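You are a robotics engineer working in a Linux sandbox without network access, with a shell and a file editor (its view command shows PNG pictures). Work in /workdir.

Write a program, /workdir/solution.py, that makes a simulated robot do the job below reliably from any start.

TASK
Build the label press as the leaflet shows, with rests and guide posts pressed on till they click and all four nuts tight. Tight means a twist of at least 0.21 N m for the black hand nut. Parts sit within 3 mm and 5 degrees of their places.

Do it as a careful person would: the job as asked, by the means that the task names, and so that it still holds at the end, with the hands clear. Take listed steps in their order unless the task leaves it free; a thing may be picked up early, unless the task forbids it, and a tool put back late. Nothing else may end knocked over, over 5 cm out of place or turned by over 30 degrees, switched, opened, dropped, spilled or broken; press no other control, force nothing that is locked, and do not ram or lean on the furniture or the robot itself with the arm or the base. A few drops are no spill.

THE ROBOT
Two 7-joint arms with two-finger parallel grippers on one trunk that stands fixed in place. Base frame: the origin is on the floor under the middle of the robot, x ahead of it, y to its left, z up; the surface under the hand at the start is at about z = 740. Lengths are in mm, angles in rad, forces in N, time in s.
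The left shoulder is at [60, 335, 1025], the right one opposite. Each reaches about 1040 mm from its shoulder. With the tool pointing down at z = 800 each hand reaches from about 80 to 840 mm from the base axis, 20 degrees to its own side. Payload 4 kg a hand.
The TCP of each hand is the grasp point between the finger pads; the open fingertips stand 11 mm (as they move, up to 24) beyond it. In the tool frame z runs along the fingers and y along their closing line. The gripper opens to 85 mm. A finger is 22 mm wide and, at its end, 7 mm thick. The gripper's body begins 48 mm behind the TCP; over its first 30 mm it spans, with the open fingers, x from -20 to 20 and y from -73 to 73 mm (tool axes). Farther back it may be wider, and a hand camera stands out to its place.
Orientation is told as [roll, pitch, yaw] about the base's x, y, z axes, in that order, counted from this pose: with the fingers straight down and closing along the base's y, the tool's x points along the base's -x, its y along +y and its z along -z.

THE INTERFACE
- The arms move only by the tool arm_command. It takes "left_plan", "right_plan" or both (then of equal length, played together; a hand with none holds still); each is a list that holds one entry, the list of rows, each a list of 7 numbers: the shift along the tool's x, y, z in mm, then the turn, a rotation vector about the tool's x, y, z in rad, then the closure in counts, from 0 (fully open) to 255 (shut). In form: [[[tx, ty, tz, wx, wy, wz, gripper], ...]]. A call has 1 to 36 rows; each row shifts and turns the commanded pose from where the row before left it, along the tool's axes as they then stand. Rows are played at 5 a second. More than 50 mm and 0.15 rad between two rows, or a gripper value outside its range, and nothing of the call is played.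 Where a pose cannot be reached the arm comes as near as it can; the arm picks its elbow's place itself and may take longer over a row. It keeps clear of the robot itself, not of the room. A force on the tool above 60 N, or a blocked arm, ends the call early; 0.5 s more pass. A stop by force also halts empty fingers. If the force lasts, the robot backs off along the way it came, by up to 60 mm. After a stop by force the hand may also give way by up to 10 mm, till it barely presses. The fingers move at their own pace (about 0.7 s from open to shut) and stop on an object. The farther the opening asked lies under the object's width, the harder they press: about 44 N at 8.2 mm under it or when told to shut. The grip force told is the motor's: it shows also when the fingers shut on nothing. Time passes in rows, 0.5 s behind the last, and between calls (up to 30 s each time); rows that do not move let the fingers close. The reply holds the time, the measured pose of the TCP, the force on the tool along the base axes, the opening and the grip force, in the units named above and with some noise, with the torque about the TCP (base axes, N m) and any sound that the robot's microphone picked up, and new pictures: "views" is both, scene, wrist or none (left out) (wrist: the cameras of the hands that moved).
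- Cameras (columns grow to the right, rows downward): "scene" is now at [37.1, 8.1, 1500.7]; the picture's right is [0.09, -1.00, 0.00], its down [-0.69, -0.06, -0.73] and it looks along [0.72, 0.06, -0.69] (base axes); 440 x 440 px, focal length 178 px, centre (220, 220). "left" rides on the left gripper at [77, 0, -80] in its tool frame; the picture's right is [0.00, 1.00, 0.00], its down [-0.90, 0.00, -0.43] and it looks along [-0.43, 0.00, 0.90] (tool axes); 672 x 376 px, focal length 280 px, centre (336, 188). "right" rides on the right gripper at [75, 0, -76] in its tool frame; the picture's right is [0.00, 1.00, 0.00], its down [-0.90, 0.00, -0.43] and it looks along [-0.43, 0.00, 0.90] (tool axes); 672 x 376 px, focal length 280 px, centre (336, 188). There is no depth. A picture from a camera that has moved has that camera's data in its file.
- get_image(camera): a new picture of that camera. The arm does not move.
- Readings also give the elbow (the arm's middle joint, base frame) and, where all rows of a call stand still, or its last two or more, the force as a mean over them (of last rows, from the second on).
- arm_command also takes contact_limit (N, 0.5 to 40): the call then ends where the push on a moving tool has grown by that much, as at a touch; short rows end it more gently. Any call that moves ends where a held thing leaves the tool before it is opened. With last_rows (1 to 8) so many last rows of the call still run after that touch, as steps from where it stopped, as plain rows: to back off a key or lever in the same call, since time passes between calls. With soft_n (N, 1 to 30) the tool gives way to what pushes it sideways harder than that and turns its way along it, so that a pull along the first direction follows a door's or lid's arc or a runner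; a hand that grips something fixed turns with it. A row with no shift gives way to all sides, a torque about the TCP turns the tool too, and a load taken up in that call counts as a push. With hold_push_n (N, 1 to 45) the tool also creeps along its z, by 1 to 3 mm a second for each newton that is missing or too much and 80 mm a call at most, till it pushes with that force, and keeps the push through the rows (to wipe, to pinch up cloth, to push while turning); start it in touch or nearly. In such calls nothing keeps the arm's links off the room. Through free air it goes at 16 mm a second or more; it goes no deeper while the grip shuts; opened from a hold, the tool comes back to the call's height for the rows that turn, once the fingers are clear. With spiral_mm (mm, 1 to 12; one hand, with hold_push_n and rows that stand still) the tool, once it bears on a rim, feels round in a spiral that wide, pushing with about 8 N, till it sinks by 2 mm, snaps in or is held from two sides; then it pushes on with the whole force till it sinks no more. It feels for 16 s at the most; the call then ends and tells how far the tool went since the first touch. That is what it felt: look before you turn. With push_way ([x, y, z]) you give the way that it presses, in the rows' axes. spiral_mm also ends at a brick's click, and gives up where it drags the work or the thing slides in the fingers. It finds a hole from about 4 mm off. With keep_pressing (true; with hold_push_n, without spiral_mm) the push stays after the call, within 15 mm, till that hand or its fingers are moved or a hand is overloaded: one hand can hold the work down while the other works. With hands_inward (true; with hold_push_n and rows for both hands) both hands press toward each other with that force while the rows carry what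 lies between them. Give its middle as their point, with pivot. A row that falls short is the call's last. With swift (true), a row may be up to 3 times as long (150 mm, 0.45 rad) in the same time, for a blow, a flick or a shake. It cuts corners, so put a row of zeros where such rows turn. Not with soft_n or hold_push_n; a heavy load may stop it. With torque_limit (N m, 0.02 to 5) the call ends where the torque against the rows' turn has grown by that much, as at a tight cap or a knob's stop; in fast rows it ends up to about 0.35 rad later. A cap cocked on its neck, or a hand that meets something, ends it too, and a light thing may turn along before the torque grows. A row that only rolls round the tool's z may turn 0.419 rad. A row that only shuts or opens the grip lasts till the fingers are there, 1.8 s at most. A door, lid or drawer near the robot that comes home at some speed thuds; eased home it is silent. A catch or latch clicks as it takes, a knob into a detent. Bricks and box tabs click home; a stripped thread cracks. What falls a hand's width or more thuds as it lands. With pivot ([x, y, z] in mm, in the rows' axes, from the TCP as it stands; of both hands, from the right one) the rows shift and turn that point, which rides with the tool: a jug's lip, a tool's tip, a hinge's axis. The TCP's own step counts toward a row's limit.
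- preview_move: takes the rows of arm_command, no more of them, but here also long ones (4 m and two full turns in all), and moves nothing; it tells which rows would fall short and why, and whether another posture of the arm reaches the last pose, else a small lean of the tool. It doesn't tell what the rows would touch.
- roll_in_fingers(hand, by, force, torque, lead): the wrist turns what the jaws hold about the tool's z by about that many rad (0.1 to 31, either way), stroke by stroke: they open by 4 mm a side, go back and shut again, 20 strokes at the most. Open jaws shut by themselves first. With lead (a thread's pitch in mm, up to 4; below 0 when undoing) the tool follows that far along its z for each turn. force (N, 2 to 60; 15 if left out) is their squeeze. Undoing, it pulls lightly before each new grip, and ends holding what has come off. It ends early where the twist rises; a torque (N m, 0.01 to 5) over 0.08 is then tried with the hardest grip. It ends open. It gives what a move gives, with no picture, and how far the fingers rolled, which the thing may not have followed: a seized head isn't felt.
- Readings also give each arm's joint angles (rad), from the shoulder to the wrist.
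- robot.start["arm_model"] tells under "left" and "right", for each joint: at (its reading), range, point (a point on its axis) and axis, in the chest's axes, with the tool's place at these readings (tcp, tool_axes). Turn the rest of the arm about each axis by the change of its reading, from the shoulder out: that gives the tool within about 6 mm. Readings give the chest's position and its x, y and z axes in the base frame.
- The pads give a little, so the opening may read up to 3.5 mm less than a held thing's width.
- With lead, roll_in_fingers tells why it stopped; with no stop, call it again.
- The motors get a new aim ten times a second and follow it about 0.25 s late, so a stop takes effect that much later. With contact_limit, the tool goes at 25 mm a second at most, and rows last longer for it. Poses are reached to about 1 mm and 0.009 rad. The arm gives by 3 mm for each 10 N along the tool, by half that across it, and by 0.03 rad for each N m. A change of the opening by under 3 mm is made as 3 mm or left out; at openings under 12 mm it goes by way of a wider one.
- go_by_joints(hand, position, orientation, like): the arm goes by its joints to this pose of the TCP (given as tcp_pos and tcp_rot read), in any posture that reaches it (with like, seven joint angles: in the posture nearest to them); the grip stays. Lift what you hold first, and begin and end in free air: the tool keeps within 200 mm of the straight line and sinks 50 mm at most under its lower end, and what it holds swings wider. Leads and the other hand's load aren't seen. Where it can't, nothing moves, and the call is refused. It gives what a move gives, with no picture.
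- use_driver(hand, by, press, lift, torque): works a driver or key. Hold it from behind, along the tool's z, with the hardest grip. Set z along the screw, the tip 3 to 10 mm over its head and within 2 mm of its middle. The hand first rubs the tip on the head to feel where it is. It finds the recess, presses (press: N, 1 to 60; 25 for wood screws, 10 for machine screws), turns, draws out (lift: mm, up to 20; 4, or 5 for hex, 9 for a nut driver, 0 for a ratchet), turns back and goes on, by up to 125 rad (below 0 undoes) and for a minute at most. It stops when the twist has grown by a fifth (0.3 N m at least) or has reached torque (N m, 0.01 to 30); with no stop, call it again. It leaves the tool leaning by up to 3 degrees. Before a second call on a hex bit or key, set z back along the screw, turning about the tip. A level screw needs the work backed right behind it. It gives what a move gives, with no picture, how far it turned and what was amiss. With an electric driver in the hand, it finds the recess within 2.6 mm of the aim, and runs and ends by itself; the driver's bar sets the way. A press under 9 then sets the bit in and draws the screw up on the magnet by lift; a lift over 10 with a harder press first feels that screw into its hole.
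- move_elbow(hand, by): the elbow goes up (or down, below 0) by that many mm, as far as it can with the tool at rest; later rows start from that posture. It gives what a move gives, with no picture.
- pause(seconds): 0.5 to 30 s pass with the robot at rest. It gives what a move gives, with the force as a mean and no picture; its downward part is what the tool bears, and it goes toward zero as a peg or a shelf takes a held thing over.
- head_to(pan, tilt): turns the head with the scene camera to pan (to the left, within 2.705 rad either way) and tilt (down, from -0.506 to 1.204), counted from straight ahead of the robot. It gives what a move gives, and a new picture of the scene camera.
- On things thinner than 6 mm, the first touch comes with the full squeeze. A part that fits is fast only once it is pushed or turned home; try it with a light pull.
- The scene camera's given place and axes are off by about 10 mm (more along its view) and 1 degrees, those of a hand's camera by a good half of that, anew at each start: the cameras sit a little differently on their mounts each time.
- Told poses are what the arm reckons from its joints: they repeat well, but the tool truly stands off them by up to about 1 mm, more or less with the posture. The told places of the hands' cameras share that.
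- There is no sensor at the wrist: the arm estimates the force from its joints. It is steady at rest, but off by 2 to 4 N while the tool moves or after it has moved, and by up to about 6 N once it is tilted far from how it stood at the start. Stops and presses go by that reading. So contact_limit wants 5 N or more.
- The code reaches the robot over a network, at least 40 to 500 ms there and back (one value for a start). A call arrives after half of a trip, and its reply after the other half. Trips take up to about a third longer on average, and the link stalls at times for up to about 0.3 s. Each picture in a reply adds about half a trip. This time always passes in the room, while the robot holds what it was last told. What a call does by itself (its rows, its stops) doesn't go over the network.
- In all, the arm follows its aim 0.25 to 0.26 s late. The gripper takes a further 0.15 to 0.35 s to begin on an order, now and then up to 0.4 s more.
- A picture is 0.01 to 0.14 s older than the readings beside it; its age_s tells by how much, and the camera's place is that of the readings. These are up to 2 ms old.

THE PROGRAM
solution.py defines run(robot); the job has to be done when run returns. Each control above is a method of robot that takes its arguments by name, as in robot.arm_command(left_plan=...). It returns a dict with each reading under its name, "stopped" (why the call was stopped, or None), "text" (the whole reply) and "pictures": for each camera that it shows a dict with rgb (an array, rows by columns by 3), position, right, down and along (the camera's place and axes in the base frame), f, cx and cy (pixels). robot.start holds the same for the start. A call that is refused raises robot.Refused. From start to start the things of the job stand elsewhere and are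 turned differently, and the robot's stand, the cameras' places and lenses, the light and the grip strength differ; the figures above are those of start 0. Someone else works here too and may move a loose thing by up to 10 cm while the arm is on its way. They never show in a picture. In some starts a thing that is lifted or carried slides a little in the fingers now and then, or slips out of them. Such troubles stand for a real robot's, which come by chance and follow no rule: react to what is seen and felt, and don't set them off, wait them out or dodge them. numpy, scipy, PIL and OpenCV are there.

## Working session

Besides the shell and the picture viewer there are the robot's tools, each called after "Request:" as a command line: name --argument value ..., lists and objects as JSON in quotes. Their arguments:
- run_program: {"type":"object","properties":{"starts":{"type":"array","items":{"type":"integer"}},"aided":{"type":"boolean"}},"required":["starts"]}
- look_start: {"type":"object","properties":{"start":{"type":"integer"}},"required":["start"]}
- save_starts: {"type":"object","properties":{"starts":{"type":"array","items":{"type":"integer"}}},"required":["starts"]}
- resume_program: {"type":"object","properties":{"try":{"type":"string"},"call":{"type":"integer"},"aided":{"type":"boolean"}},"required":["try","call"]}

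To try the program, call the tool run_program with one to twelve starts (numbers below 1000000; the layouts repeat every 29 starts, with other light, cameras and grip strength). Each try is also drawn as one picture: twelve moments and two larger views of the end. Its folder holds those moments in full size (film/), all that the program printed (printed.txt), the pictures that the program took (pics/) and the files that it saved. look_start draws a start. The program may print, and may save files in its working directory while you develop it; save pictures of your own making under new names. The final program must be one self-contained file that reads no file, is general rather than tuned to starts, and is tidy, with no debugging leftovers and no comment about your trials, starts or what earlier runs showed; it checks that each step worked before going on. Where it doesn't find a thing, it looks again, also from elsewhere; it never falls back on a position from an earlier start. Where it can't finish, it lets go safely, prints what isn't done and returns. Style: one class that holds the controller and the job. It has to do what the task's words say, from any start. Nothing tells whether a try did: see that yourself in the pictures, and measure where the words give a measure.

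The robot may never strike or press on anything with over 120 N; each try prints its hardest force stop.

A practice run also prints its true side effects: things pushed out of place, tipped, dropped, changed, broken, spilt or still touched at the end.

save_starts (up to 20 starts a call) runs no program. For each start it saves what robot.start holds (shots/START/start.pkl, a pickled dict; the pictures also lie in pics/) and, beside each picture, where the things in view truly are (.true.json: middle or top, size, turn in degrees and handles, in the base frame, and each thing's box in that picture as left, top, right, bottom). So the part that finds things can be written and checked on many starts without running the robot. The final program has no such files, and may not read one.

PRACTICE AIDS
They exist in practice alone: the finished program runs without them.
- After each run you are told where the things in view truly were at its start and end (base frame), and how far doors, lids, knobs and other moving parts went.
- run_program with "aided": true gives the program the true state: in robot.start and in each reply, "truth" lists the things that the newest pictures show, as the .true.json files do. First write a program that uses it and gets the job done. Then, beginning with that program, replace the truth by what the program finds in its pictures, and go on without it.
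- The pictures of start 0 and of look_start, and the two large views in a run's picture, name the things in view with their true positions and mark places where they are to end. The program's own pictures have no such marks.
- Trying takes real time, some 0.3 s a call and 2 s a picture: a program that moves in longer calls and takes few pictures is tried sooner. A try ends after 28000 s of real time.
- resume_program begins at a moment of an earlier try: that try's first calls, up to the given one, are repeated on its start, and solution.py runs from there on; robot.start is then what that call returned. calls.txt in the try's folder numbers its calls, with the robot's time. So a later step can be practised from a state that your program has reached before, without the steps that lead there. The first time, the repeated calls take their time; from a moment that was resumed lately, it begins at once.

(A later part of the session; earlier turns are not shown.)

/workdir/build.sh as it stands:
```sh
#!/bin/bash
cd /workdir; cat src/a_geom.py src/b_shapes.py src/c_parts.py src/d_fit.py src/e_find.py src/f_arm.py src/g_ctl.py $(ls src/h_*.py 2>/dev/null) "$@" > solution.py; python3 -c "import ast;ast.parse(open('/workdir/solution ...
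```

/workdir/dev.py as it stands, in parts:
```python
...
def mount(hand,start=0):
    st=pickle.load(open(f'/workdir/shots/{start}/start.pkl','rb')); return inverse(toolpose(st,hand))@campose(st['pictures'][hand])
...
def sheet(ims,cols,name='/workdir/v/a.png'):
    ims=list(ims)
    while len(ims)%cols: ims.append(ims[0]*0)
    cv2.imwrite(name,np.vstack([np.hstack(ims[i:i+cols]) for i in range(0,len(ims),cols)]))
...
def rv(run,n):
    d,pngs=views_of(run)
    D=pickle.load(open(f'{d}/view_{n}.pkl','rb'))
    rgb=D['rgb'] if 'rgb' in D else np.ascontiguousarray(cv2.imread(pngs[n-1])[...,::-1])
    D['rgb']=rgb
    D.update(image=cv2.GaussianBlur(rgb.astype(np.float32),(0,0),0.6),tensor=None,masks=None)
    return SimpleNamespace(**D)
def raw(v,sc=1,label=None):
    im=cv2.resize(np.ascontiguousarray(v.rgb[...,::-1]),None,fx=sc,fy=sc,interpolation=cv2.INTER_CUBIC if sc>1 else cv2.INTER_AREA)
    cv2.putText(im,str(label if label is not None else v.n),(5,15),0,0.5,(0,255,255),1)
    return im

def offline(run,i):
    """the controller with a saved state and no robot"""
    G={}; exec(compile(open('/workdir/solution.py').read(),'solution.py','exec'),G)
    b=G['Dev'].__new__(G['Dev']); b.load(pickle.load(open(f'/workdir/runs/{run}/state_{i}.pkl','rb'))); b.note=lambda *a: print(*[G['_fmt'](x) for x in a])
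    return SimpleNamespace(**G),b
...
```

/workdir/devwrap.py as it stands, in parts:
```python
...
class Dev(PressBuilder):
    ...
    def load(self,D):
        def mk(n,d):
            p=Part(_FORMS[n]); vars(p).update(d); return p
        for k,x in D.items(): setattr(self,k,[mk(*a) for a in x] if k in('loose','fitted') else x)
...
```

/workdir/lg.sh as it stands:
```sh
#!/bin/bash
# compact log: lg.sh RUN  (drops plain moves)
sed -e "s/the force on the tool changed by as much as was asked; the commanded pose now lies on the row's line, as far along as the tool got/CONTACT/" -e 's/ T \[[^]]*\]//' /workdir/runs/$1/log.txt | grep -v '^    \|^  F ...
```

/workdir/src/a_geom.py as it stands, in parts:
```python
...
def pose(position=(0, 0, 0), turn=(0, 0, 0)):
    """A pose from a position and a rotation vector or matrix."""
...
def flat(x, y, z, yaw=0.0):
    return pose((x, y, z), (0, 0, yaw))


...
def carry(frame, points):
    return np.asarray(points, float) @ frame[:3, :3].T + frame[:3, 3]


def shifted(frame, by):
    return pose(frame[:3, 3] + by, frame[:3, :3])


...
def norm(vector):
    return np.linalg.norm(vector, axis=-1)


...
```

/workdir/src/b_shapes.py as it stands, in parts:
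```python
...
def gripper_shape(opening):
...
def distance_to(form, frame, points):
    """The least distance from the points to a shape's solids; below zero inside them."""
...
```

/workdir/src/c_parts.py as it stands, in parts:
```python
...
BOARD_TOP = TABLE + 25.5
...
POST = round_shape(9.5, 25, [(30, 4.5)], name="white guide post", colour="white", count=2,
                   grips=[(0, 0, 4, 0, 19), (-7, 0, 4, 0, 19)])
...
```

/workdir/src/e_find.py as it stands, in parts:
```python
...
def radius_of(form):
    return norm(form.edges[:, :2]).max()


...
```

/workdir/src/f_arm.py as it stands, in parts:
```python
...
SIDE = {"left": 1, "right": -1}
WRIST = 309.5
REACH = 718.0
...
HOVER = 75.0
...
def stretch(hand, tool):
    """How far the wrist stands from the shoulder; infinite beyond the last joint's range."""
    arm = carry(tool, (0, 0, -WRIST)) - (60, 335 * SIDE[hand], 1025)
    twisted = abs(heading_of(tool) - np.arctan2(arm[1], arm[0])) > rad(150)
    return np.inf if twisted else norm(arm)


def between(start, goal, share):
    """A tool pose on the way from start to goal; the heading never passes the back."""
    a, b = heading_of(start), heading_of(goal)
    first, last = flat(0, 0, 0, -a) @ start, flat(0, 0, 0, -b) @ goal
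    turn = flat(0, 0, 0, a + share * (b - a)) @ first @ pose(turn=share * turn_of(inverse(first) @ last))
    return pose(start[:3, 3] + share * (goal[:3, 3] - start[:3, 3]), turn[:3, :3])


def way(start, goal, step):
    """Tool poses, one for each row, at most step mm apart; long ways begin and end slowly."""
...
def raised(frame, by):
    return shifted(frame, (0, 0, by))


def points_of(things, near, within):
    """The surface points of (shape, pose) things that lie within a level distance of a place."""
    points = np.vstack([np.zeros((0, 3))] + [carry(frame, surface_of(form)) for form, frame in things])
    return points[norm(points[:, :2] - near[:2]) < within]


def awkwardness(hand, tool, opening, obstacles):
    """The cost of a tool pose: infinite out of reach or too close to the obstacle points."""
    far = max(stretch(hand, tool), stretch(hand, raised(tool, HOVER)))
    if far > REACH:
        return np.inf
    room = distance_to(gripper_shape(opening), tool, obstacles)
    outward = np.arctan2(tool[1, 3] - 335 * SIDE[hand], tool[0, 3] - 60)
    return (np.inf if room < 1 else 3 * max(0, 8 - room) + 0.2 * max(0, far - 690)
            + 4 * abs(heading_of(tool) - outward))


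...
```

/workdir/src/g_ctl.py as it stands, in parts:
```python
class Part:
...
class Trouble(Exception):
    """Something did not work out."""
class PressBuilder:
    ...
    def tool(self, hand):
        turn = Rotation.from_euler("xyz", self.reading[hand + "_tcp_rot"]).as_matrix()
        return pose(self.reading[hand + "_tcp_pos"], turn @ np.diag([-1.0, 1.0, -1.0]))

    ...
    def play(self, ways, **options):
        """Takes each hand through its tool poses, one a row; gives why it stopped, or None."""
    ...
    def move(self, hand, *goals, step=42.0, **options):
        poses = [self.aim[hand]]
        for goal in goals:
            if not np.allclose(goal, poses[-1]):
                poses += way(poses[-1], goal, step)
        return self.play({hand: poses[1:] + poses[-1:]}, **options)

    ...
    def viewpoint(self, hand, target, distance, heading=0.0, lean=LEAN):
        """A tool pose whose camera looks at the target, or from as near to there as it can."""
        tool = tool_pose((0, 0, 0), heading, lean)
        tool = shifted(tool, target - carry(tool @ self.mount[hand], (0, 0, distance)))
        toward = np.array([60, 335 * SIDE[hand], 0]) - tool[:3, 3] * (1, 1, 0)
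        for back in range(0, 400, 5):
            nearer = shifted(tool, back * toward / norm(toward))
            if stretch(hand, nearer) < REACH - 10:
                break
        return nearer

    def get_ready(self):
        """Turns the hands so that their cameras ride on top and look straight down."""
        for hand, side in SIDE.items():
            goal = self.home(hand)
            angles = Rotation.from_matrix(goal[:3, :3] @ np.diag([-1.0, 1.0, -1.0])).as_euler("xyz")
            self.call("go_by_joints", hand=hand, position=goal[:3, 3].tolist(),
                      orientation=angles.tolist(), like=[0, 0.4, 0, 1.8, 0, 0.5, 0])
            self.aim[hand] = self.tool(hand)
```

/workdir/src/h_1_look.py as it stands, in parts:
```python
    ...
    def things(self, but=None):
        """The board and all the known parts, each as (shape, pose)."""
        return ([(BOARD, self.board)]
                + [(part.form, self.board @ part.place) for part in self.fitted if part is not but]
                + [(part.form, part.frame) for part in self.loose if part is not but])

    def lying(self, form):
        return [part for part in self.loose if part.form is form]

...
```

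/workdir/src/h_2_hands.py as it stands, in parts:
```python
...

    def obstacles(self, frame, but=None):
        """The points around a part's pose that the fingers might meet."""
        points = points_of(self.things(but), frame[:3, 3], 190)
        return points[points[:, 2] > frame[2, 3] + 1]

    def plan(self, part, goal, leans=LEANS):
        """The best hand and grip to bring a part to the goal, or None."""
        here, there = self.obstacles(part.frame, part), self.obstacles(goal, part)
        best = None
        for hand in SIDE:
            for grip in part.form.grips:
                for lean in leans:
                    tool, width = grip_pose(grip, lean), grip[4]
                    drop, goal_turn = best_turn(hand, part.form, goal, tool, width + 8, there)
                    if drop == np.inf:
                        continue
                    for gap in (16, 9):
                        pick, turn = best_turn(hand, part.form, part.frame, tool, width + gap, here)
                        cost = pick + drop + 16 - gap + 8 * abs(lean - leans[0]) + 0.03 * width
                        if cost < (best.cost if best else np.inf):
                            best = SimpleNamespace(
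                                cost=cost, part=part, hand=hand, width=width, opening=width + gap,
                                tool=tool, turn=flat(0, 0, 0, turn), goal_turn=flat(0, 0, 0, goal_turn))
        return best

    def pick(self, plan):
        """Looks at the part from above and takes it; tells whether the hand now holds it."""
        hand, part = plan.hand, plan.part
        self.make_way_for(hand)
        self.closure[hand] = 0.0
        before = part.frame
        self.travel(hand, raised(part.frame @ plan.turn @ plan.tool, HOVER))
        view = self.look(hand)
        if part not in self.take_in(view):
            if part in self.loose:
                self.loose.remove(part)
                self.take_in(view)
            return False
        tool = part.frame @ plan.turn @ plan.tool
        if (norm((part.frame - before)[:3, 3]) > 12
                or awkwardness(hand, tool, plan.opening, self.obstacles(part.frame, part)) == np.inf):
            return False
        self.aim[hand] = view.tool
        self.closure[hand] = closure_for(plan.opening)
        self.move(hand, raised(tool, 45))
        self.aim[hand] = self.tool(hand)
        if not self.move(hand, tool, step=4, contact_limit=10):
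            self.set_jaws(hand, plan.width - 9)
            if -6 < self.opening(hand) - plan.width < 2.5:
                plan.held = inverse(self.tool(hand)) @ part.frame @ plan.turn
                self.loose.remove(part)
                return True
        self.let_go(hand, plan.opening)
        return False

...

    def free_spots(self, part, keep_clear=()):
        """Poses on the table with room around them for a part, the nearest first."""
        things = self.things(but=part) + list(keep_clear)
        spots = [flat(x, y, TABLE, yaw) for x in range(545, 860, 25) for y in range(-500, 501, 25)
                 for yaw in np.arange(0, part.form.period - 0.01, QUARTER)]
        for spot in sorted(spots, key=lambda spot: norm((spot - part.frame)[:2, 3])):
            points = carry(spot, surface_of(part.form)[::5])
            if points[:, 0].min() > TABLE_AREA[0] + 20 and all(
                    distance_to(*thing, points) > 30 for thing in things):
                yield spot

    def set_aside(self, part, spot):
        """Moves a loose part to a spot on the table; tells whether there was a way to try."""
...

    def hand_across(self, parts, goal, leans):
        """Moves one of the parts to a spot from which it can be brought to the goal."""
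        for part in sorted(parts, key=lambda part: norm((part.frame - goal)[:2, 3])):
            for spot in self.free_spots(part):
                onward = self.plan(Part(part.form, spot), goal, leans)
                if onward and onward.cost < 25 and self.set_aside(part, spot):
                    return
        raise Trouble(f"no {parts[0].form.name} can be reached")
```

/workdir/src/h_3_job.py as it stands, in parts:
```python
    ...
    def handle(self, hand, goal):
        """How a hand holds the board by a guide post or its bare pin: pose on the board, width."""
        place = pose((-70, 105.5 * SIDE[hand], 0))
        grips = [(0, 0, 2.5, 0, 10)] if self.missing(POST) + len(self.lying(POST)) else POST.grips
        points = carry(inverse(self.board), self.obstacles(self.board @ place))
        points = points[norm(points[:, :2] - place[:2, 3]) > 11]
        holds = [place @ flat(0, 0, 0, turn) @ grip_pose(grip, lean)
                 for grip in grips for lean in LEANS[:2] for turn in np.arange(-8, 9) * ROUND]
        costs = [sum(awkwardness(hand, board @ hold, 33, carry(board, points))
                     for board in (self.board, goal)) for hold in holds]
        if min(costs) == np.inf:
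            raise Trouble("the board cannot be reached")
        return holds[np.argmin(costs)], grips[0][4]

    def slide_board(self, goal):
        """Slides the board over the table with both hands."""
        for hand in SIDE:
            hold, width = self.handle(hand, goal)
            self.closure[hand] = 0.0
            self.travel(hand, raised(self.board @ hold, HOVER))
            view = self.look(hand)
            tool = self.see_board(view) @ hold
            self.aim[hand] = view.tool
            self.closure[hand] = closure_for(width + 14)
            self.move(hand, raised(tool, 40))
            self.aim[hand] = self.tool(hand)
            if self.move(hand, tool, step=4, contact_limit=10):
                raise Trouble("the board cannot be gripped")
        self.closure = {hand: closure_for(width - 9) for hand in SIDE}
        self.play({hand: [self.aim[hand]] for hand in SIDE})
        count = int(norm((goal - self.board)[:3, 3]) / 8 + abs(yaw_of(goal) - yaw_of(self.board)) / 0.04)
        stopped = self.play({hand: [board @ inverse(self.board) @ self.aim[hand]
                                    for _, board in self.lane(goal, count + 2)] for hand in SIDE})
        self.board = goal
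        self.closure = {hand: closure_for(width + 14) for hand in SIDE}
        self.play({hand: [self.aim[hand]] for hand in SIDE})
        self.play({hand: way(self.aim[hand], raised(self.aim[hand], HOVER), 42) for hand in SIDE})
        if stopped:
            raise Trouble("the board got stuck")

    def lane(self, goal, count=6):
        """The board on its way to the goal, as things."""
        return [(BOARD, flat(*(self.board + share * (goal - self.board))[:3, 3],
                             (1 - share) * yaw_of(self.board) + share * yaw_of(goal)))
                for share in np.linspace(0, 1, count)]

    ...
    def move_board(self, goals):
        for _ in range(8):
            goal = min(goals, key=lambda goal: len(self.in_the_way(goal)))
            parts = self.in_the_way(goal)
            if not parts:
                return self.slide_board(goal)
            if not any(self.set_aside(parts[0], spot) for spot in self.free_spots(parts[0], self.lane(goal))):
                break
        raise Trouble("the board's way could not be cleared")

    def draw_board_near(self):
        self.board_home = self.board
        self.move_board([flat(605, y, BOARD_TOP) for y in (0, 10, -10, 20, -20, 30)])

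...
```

Request:
resume_program --try "011_start0" --call 247

```text
start 0: the program ran to its end; ended at 754 s after 0 calls; force stops 0; side effects: none; picture: runs/013_start0/film.png
truly, at the start (base frame, mm): press board middle [798.0, -9.0, 776.0], turned -87.0 degrees; white platen middle [570.0, 260.0, 745.0], turned -80.0 degrees; hinge bar middle [847.0, -337.0, 759.0], turned -88.0 degrees; printing screen middle [776.0, 325.0, 750.0], turned -88.0 degrees; brass strip middle [595.0, -4.0, 745.0], turned -66.0 degrees; blue bearing block middle [738.0, -208.0, 750.0], turned -88.0 degrees; yellow bearing top middle [764.0, -330.0, 747.0], turned -100.0 degrees; blue bearing block middle [751.0, -278.0, 750.0], turned -84.0 degrees; yellow bearing top middle [715.0, -399.0, 747.0], turned -83.0 degrees; red rubber rest middle [568.0, 344.0, 746.0], turned -73.0 degrees; red rubber rest middle [618.0, 365.0, 746.0], turned -102.0 degrees; white guide post middle [591.0, 153.0, 755.0], turned -108.0 degrees; white guide post middle [552.0, -130.0, 755.0], turned -68.0 degrees; black hand nut middle [606.0, -203.0, 748.0], turned -77.0 degrees; black hand nut middle [677.0, -271.0, 748.0], turned -92.0 degrees; black hand nut middle [685.0, -327.0, 748.0], turned -108.0 degrees
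truly, at the end (base frame, mm): press board middle [608.0, -19.0, 776.0], turned -89.0 degrees; white platen middle [578.0, -18.0, 771.0], turned -89.0 degrees; hinge bar middle [679.0, -19.0, 799.0], turned -89.0 degrees; printing screen middle [776.0, 325.0, 750.0], turned -88.0 degrees; brass strip middle [720.0, 175.0, 745.0], turned 0.0 degrees; blue bearing block middle [691.0, 95.0, 776.0], turned -89.0 degrees; yellow bearing top middle [691.0, 94.0, 793.0], turned -89.0 degrees; blue bearing block middle [694.0, -130.0, 776.0], turned -90.0 degrees; yellow bearing top middle [693.0, -130.0, 793.0], turned 90.0 degrees; red rubber rest middle [512.0, 41.0, 772.0], turned -103.0 degrees; red rubber rest middle [513.0, -79.0, 772.0], turned -148.0 degrees; white guide post middle [539.0, -125.0, 781.0], turned -121.0 degrees; white guide post middle [537.0, 86.0, 781.0], turned -35.0 degrees; black hand nut middle [606.0, -203.0, 748.0], turned -77.0 degrees; black hand nut middle [677.0, -271.0, 748.0], turned -92.0 degrees; black hand nut middle [715.0, -130.0, 808.0], turned -111.0 degrees
FAILED step 14 nut Trouble('no black hand nut can be reached')
```

```bash
cd /workdir; ./lg.sh 013_start0 | awk '/===|pick |held|board|lower|felt|check|FAIL|stopped|roll/' | cut -c1-420 | head -120
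```

```text
=== step 14 nut after call 247 t 753.40
FAILED step 14 nut Trouble('no black hand nut can be reached')
```

```bash
cd /workdir && python3 -c "
from dev import *
import time
G,b=offline('011_start0',14)
print([(p.form.name,p.frame[:2,3].round()) for p in b.loose])
p=b.lying(G.NUT)[0]; goal=b.board@pose((106,112,45.5)); t=time.time(); k=0
for spot in b.free_spots(p):
    k+=1
    o=b.plan(G.Part(G.NUT,spot),goal,(0.0,))
    if o:
        q=b.plan(p,spot); print(spot[:2,3],o.hand,round(o.cost,1),q and (q.hand,round(q.cost,1)),k,round(time.time()-t,1))
    if time.time()-t>40: break
print(k)
" | head -30
```

```text
[('black hand nut', array([ 606., -202.])), ('printing screen', array([759., 325.])), ('black hand nut', array([ 676., -270.])), ('black hand nut', array([ 631., -386.])), ('brass strip', array([720., 175.]))]
249
```

```bash
cd /workdir && python3 - <<'EOF'
p='src/f_arm.py'; s=open(p).read()
s=s.replace("stretch(hand, raised(tool, HOVER)))","stretch(hand, raised(tool, 40)))")
s=s.replace('''def between(''','''def within_reach(hand, tool, reach=REACH):
    """The tool pose, drawn level toward the shoulder as far as is needed."""
    arm = carry(tool, (0, 0, -WRIST)) - (60, 335 * SIDE[hand], 1025)
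    share = np.sqrt(reach ** 2 - arm[2] ** 2) / norm(arm[:2])
    return shifted(tool, arm * (1, 1, 0) * min(0, share - 1))


def between(''')
open(p,'w').write(s)
p='src/g_ctl.py'; s=open(p).read()
a=s.index("        tool = shifted(tool, target - carry("); b=s.index("    def get_ready")
s=s[:a]+'''        tool = shifted(tool, target - carry(tool @ self.mount[hand], (0, 0, distance)))
        return within_reach(hand, tool, REACH - 10)

'''+s[b:]
s=s.replace("        return self.play({hand: poses[1:] + poses[-1:]}, **options)","        return self.play({hand: [within_reach(hand, tool) for tool in poses[1:] + poses[-1:]]}, **options)")
open(p,'w').write(s)
p='src/h_2_hands.py'; s=open(p).read()
s=s.replace("self.move(hand, raised(tool, 45))","self.move(hand, raised(tool, 40))")
a=s.index("    def hand_across")
s=s[:a]+'''    def hand_across(self, parts, goal, leans):
        """Moves one of the parts to a spot from which it can be brought to the goal."""
        ways = []
        for part in parts:
            for spot in self.free_spots(part, near=goal):
                onward = self.plan(Part(part.form, spot), goal, leans)
                first = onward and self.plan(part, spot)
                if first:
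                    ways.append((first.cost + onward.cost, part, spot))
                    if len(ways) % 6 == 0:
                        break
        if not ways:
            raise Trouble(f"no {parts[0].form.name} can be reached")
        self.set_aside(*min(ways, key=lambda way: way[0])[1:])

'''
s=s.replace("def free_spots(self, part, keep_clear=()):","def free_spots(self, part, near, keep_clear=()):").replace("norm((spot - part.frame)[:2, 3])):","norm((spot - near)[:2, 3])):")
open(p,'w').write(s)
p='src/h_3_job.py'; s=open(p).read()
s=s.replace("self.free_spots(parts[0], self.lane(goal))","self.free_spots(parts[0], parts[0].frame, self.lane(goal))")
s=s.replace("flat(605, y, BOARD_TOP) for y in (0, 10, -10, 20, -20, 30)","flat(602, y, BOARD_TOP) for y in (0, 10, -10, 20, -20)")
open(p,'w').write(s)
EOF
./build.sh devwrap.py t_res.py; python3 -c "
from dev import *
import time
G,b=offline('011_start0',14)
goal=b.board@pose((106,112,45.5)); t=time.time()
b.set_aside=lambda p,s: print(p.frame[:2,3],s[:2,3],b.plan(p,s).cost)
b.hand_across(b.lying(G.NUT),goal,(0.0,)); print(time.time()-t)
"
```

```text
[ 605.58 -201.56] [570. 200.] 0.9307440866872858
42.56371736526489
```

```bash
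cd /workdir && python3 - <<'EOF'
p='src/f_arm.py'; s=open(p).read()
s=s.replace('''    room = distance_to(gripper_shape(opening), tool, obstacles)
''','''    near = obstacles[np.square(obstacles - tool[:3, 3]).sum(1) < (55 + opening / 2) ** 2]
    room = distance_to(gripper_shape(opening), tool, near)
''')
open(p,'w').write(s)
p='src/h_2_hands.py'; s=open(p).read()
s=s.replace('''    def obstacles(self, frame, but=None):
        """The points around a part's pose that the fingers might meet."""
        points = points_of(self.things(but), frame[:3, 3], 190)
''','''    def obstacles(self, form, frame, but=None):
        """The points around a part's pose that the fingers might meet."""
        points = points_of(self.things(but), frame[:3, 3], radius_of(form) + 70)
''')
s=s.replace("self.obstacles(part.frame, part), self.obstacles(goal, part)","(self.obstacles(part.form, frame, part) for frame in (part.frame, goal))")
s=s.replace("self.obstacles(part.frame, part))","self.obstacles(part.form, part.frame, part))")
a=s.index("    def hand_across")
s=s[:a]+'''    def hand_across(self, parts, goal, leans):
        """Moves one of the parts to a spot from which it can be brought to the goal."""
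        for part in sorted(parts, key=lambda part: norm((part.frame - goal)[:2, 3])):
            for spot in self.free_spots(part, goal):
                if self.plan(Part(part.form, spot), goal, leans) and self.set_aside(part, spot):
                    return
        raise Trouble(f"no {parts[0].form.name} can be reached")

'''
s=s.replace('''        things = self.things(but=part) + list(keep_clear)
''','''        things = self.things(but=part) + list(keep_clear)
''').replace("distance_to(*thing, points) > 30 for","distance_to(*thing, points) > 35 for")
open(p,'w').write(s)
p='src/h_3_job.py'; s=open(p).read()
s=s.replace("self.obstacles(self.board @ place))","self.obstacles(POST, self.board @ place))")
open(p,'w').write(s)
EOF
./build.sh devwrap.py t_res.py; python3 -c "
from dev import *
import time
G,b=offline('011_start0',14)
goal=b.board@pose((106,112,45.5)); t=time.time()
b.set_aside=lambda p,s: print(p.frame[:2,3],s[:2,3],b.plan(p,s).cost) or 1
b.hand_across(b.lying(G.NUT),goal,(0.0,)); print(time.time()-t)
"
```

```text
[ 605.58 -201.56] [595. 175.] 1.0346191859632674
0.3708469867706299
```

Request:
resume_program --try "011_start0" --call 247

```text
start 0: the program ran to its end; ended at 1098 s after 86 calls; force stops 0; side effects: none; picture: runs/014_start0/film.png
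truly, at the start (base frame, mm): press board middle [798.0, -9.0, 776.0], turned -87.0 degrees; white platen middle [570.0, 260.0, 745.0], turned -80.0 degrees; hinge bar middle [847.0, -337.0, 759.0], turned -88.0 degrees; printing screen middle [776.0, 325.0, 750.0], turned -88.0 degrees; brass strip middle [595.0, -4.0, 745.0], turned -66.0 degrees; blue bearing block middle [738.0, -208.0, 750.0], turned -88.0 degrees; yellow bearing top middle [764.0, -330.0, 747.0], turned -100.0 degrees; blue bearing block middle [751.0, -278.0, 750.0], turned -84.0 degrees; yellow bearing top middle [715.0, -399.0, 747.0], turned -83.0 degrees; red rubber rest middle [568.0, 344.0, 746.0], turned -73.0 degrees; red rubber rest middle [618.0, 365.0, 746.0], turned -102.0 degrees; white guide post middle [591.0, 153.0, 755.0], turned -108.0 degrees; white guide post middle [552.0, -130.0, 755.0], turned -68.0 degrees; black hand nut middle [606.0, -203.0, 748.0], turned -77.0 degrees; black hand nut middle [677.0, -271.0, 748.0], turned -92.0 degrees; black hand nut middle [685.0, -327.0, 748.0], turned -108.0 degrees
truly, at the end (base frame, mm): press board middle [608.0, -18.0, 776.0], turned -89.0 degrees; white platen middle [578.0, -18.0, 771.0], turned -89.0 degrees; hinge bar middle [679.0, -18.0, 799.0], turned -89.0 degrees; printing screen middle [776.0, 325.0, 750.0], turned -88.0 degrees; brass strip middle [720.0, 175.0, 745.0], turned 0.0 degrees; yellow bearing top middle [691.0, 94.0, 793.0], turned -89.0 degrees; blue bearing block middle [694.0, -130.0, 776.0], turned -89.0 degrees; yellow bearing top middle [693.0, -129.0, 793.0], turned 91.0 degrees; red rubber rest middle [513.0, -79.0, 772.0], turned -148.0 degrees; white guide post middle [539.0,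 -125.0, 781.0], turned -121.0 degrees; black hand nut middle [677.0, -271.0, 748.0], turned -92.0 degrees; black hand nut middle [715.0, -129.0, 808.0], turned -110.0 degrees; black hand nut middle [631.0, -387.0, 748.0], turned -63.0 degrees; white ink tub middle [1120.0, 520.0, 779.0], turned -75.0 degrees; leaflet middle [1066.0, 89.0, 873.0], turned -86.0 degrees
FAILED step 15 screen Trouble('the printing screen could not be picked up')
```

```bash
cd /workdir; ./lg.sh 014_start0 | awk '/===|pick |held|board|lower|felt|check|FAIL|stopped|roll/' | cut -c1-420 | head -120
```

```text
=== step 14 nut after call 247 t 753.40
pick black hand nut <605.6 -201.6 740.0 | 0.0 0.0 0.0> left cost 1.03 w 29.50 45.50 hd -45 lean 25
  held <594.9 173.5 754.9 | -0.0 -0.1 -14.8> moved [ 0.43  0.16 -0.39] [ 0.01  0.   -0.  ]
  lowered: left -0.54 off [ 0.21 -0.02]
pick black hand nut <595.0 175.0 740.0 | 0.0 0.0 -15.0> left cost 5.92 w 29.50 45.50 hd -15 lean 0
  held <712.2 97.3 823.3 | 0.1 0.1 -14.5> moved [ 0.32  1.35 -0.16] [-0.01 -0.01  0.  ]
  board share 0.70 546.90
  board <607.7 -17.6 764.9 | -0.1 0.0 0.5>
  #268 799.0 l 9 [712.7  95.1 835.1] hd -15 err [0.5 0.7 5.6] [-0.1 -0.3  0.1] F [0.2, 0.3, -0.7] op 29.9/35.0 stopped in row 9 (left hand): CONTACT
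  lowered: left 4.11 off [0.48 0.69]
  #269 861.6 l roll_in_fingers [712.6  95.3 833.5] hd -175 err [-0.1  0.2 -1.6] [  -0.2   -0.1 -160.1] F [-0.9, -0.5, -0.3] op 44.9/0.2 fingers rolled: 15.359 strokes: 6
rolled; left 7.01
  #270 922.4 l roll_in_fingers [712.4  94.9 832.5] hd 175 err [-0.2 -0.4 -1. ] [  0.9  -0.7 -10.6] F [-0.9, 0.7, 1.1] op 44.9/0.1 fingers rolled: 12.741 strokes: 5
rolled; left 6.01
  #271 988.9 l roll_in_fingers [713.   94.5 831.6] hd -60 err [ 0.6 -0.4 -0.9] [ -0.9  -1.5 125.7] F [0.9, -0.6, 0.6] op 45.3/0.1 fingers rolled: 9.879 strokes: 6 stopped: the twist at the wrist rose to the torque asked for
rolled; left 5.11
  board share 0.74 740.70
  board <607.6 -17.3 764.5 | 0.2 0.1 0.4>
check black hand nut 0.93 [0.42 0.72 0.33] [-0.17  0.04 -0.  ]
=== step 15 screen after call 275 t 993.80
pick printing screen <759.4 325.0 739.8 | 0.0 0.0 2.3> left cost 2.73 w 20 36 hd 2 lean 25
pick printing screen <758.6 325.0 739.8 | 0.0 0.0 2.3> left cost 2.73 w 20 36 hd 2 lean 25
pick printing screen <758.9 324.8 739.8 | 0.0 0.0 2.3> left cost 2.73 w 20 36 hd 2 lean 25
pick printing screen <758.6 325.1 739.8 | 0.0 0.0 2.3> left cost 2.73 w 20 36 hd 2 lean 25
pick printing screen <758.6 324.8 739.8 | 0.0 0.0 2.3> left cost 2.73 w 20 36 hd 2 lean 25
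pick printing screen <758.8 325.0 739.8 | 0.0 0.0 2.3> left cost 2.73 w 20 36 hd 2 lean 25
pick printing screen <758.8 324.8 739.9 | 0.0 0.0 2.4> left cost 2.73 w 20 36 hd 2 lean 25
pick printing screen <758.8 325.0 739.8 | 0.0 0.0 2.4> left cost 2.73 w 20 36 hd 2 lean 25
FAILED step 15 screen Trouble('the printing screen could not be picked up')
```

```bash
cd /workdir && ./lg.sh 014_start0 | sed -n '/step 15/,$p' | head -14 | cut -c1-260; python3 -c "
import pickle
st=pickle.load(open('shots/0/start.pkl','rb'))
print([j['range'] for j in st['arm_model']['left']['joints']] if 'joints' in st['arm_model']['left'] else st['arm_model']['left'])
"; python3 -c "
from dev import *
import re
n=int(re.findall(r'view (\d+)',open('runs/014_start0/log.txt').read())[-1]); v=rv('014_start0',n)
sheet([raw(v,1.3)],1)"
```

```text
=== step 15 screen after call 275 t 993.80
pick printing screen <759.4 325.0 739.8 | 0.0 0.0 2.3> left cost 2.73 w 20 36 hd 2 lean 25
  #276 998.1 l 15 [776.7 411.  845.2] hd 2 err [ 0.3  0.3 -0.3] [-0.1 -0.1 -0. ] F [0.8, -1.9, 0.2] op 85.1/0.2 
  #277 view 73 left
picked False
  #278 1002.8 l 14 [586.7 180.9 935.9] hd 0 err [-0.4  0.2 -0.2] [ 0.  -0.2  0.1] F [0.3, -1.1, -0.4] op 85.1/0.1 
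  #279 view 74 left
  #280 1006.1 l 9 [587.9 401.4 936.7] hd -0 err [0.8 0.7 0.6] [ 0.1 -0.1 -0.2] F [0.5, -1.4, 0.4] op 85.1/0.1 
  #281 view 75 left
  #282 1009.2 l 8 [767.  450.6 936.2] hd -0 err [-0.1 -0.1  0.1] [ 0.1 -0.1 -0.2] F [0.0, -0.8, -0.4] op 85.1/0.1 
  #283 view 76 left
  take_in new [('screen', [759.0, 325.0])] gone []
pick printing screen <758.6 325.0 739.8 | 0.0 0.0 2.3> left cost 2.73 w 20 36 hd 2 lean 25
  #284 1012.6 l 8 [775.5 411.  845.8] hd 2 err [-0.1  0.3  0.3] [ 0.3 -0.1 -0.4] F [1.4, -1.5, -0.1] op 85.1/0.1 
{'at': [-0.0473, 0.2049, -0.50475, 1.55456, 0.10088, 1.40726, 2.67646], 'range': [[-3.05433, 3.05433], [-2.19911, 2.19911], [-3.05433, 3.05433], [0.03491, 2.53073], [-3.05433, 3.05433], [-2.04204, 2.04204], [-3.05433, 3.05433]], 'point': [[60.0, 330.0, -128.4], [59.7, 335.4, 0.0], [102.2, 343.8, 206.0], [142.2, 340.1, 412.6], [323.3, 242.2, 379.4], [416.7, 195.1, 362.2], [416.7, 195.1, 194.7]], 'axis': [[0.0, 0.0, -1.0], [-0.0473, 0.9989, 0.0], [0.2033, 0.0096, 0.9791], [0.4316, 0.8967, -0.0984], [0.882, -0.4424, -0.1623], [0.4484, 0.8938, 0.0009], [0.0008, 0.0006, -1.0]], 'slides': [False, False, False, False, False, False, False], 'tcp': [416.9, 195.2, 52.7], 'tool_axes': [[-1.0, -0.0001, -0.0008], [-0.0001, 1.0, 0.0006], [0.0008, 0.0006, -1.0]]}
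```

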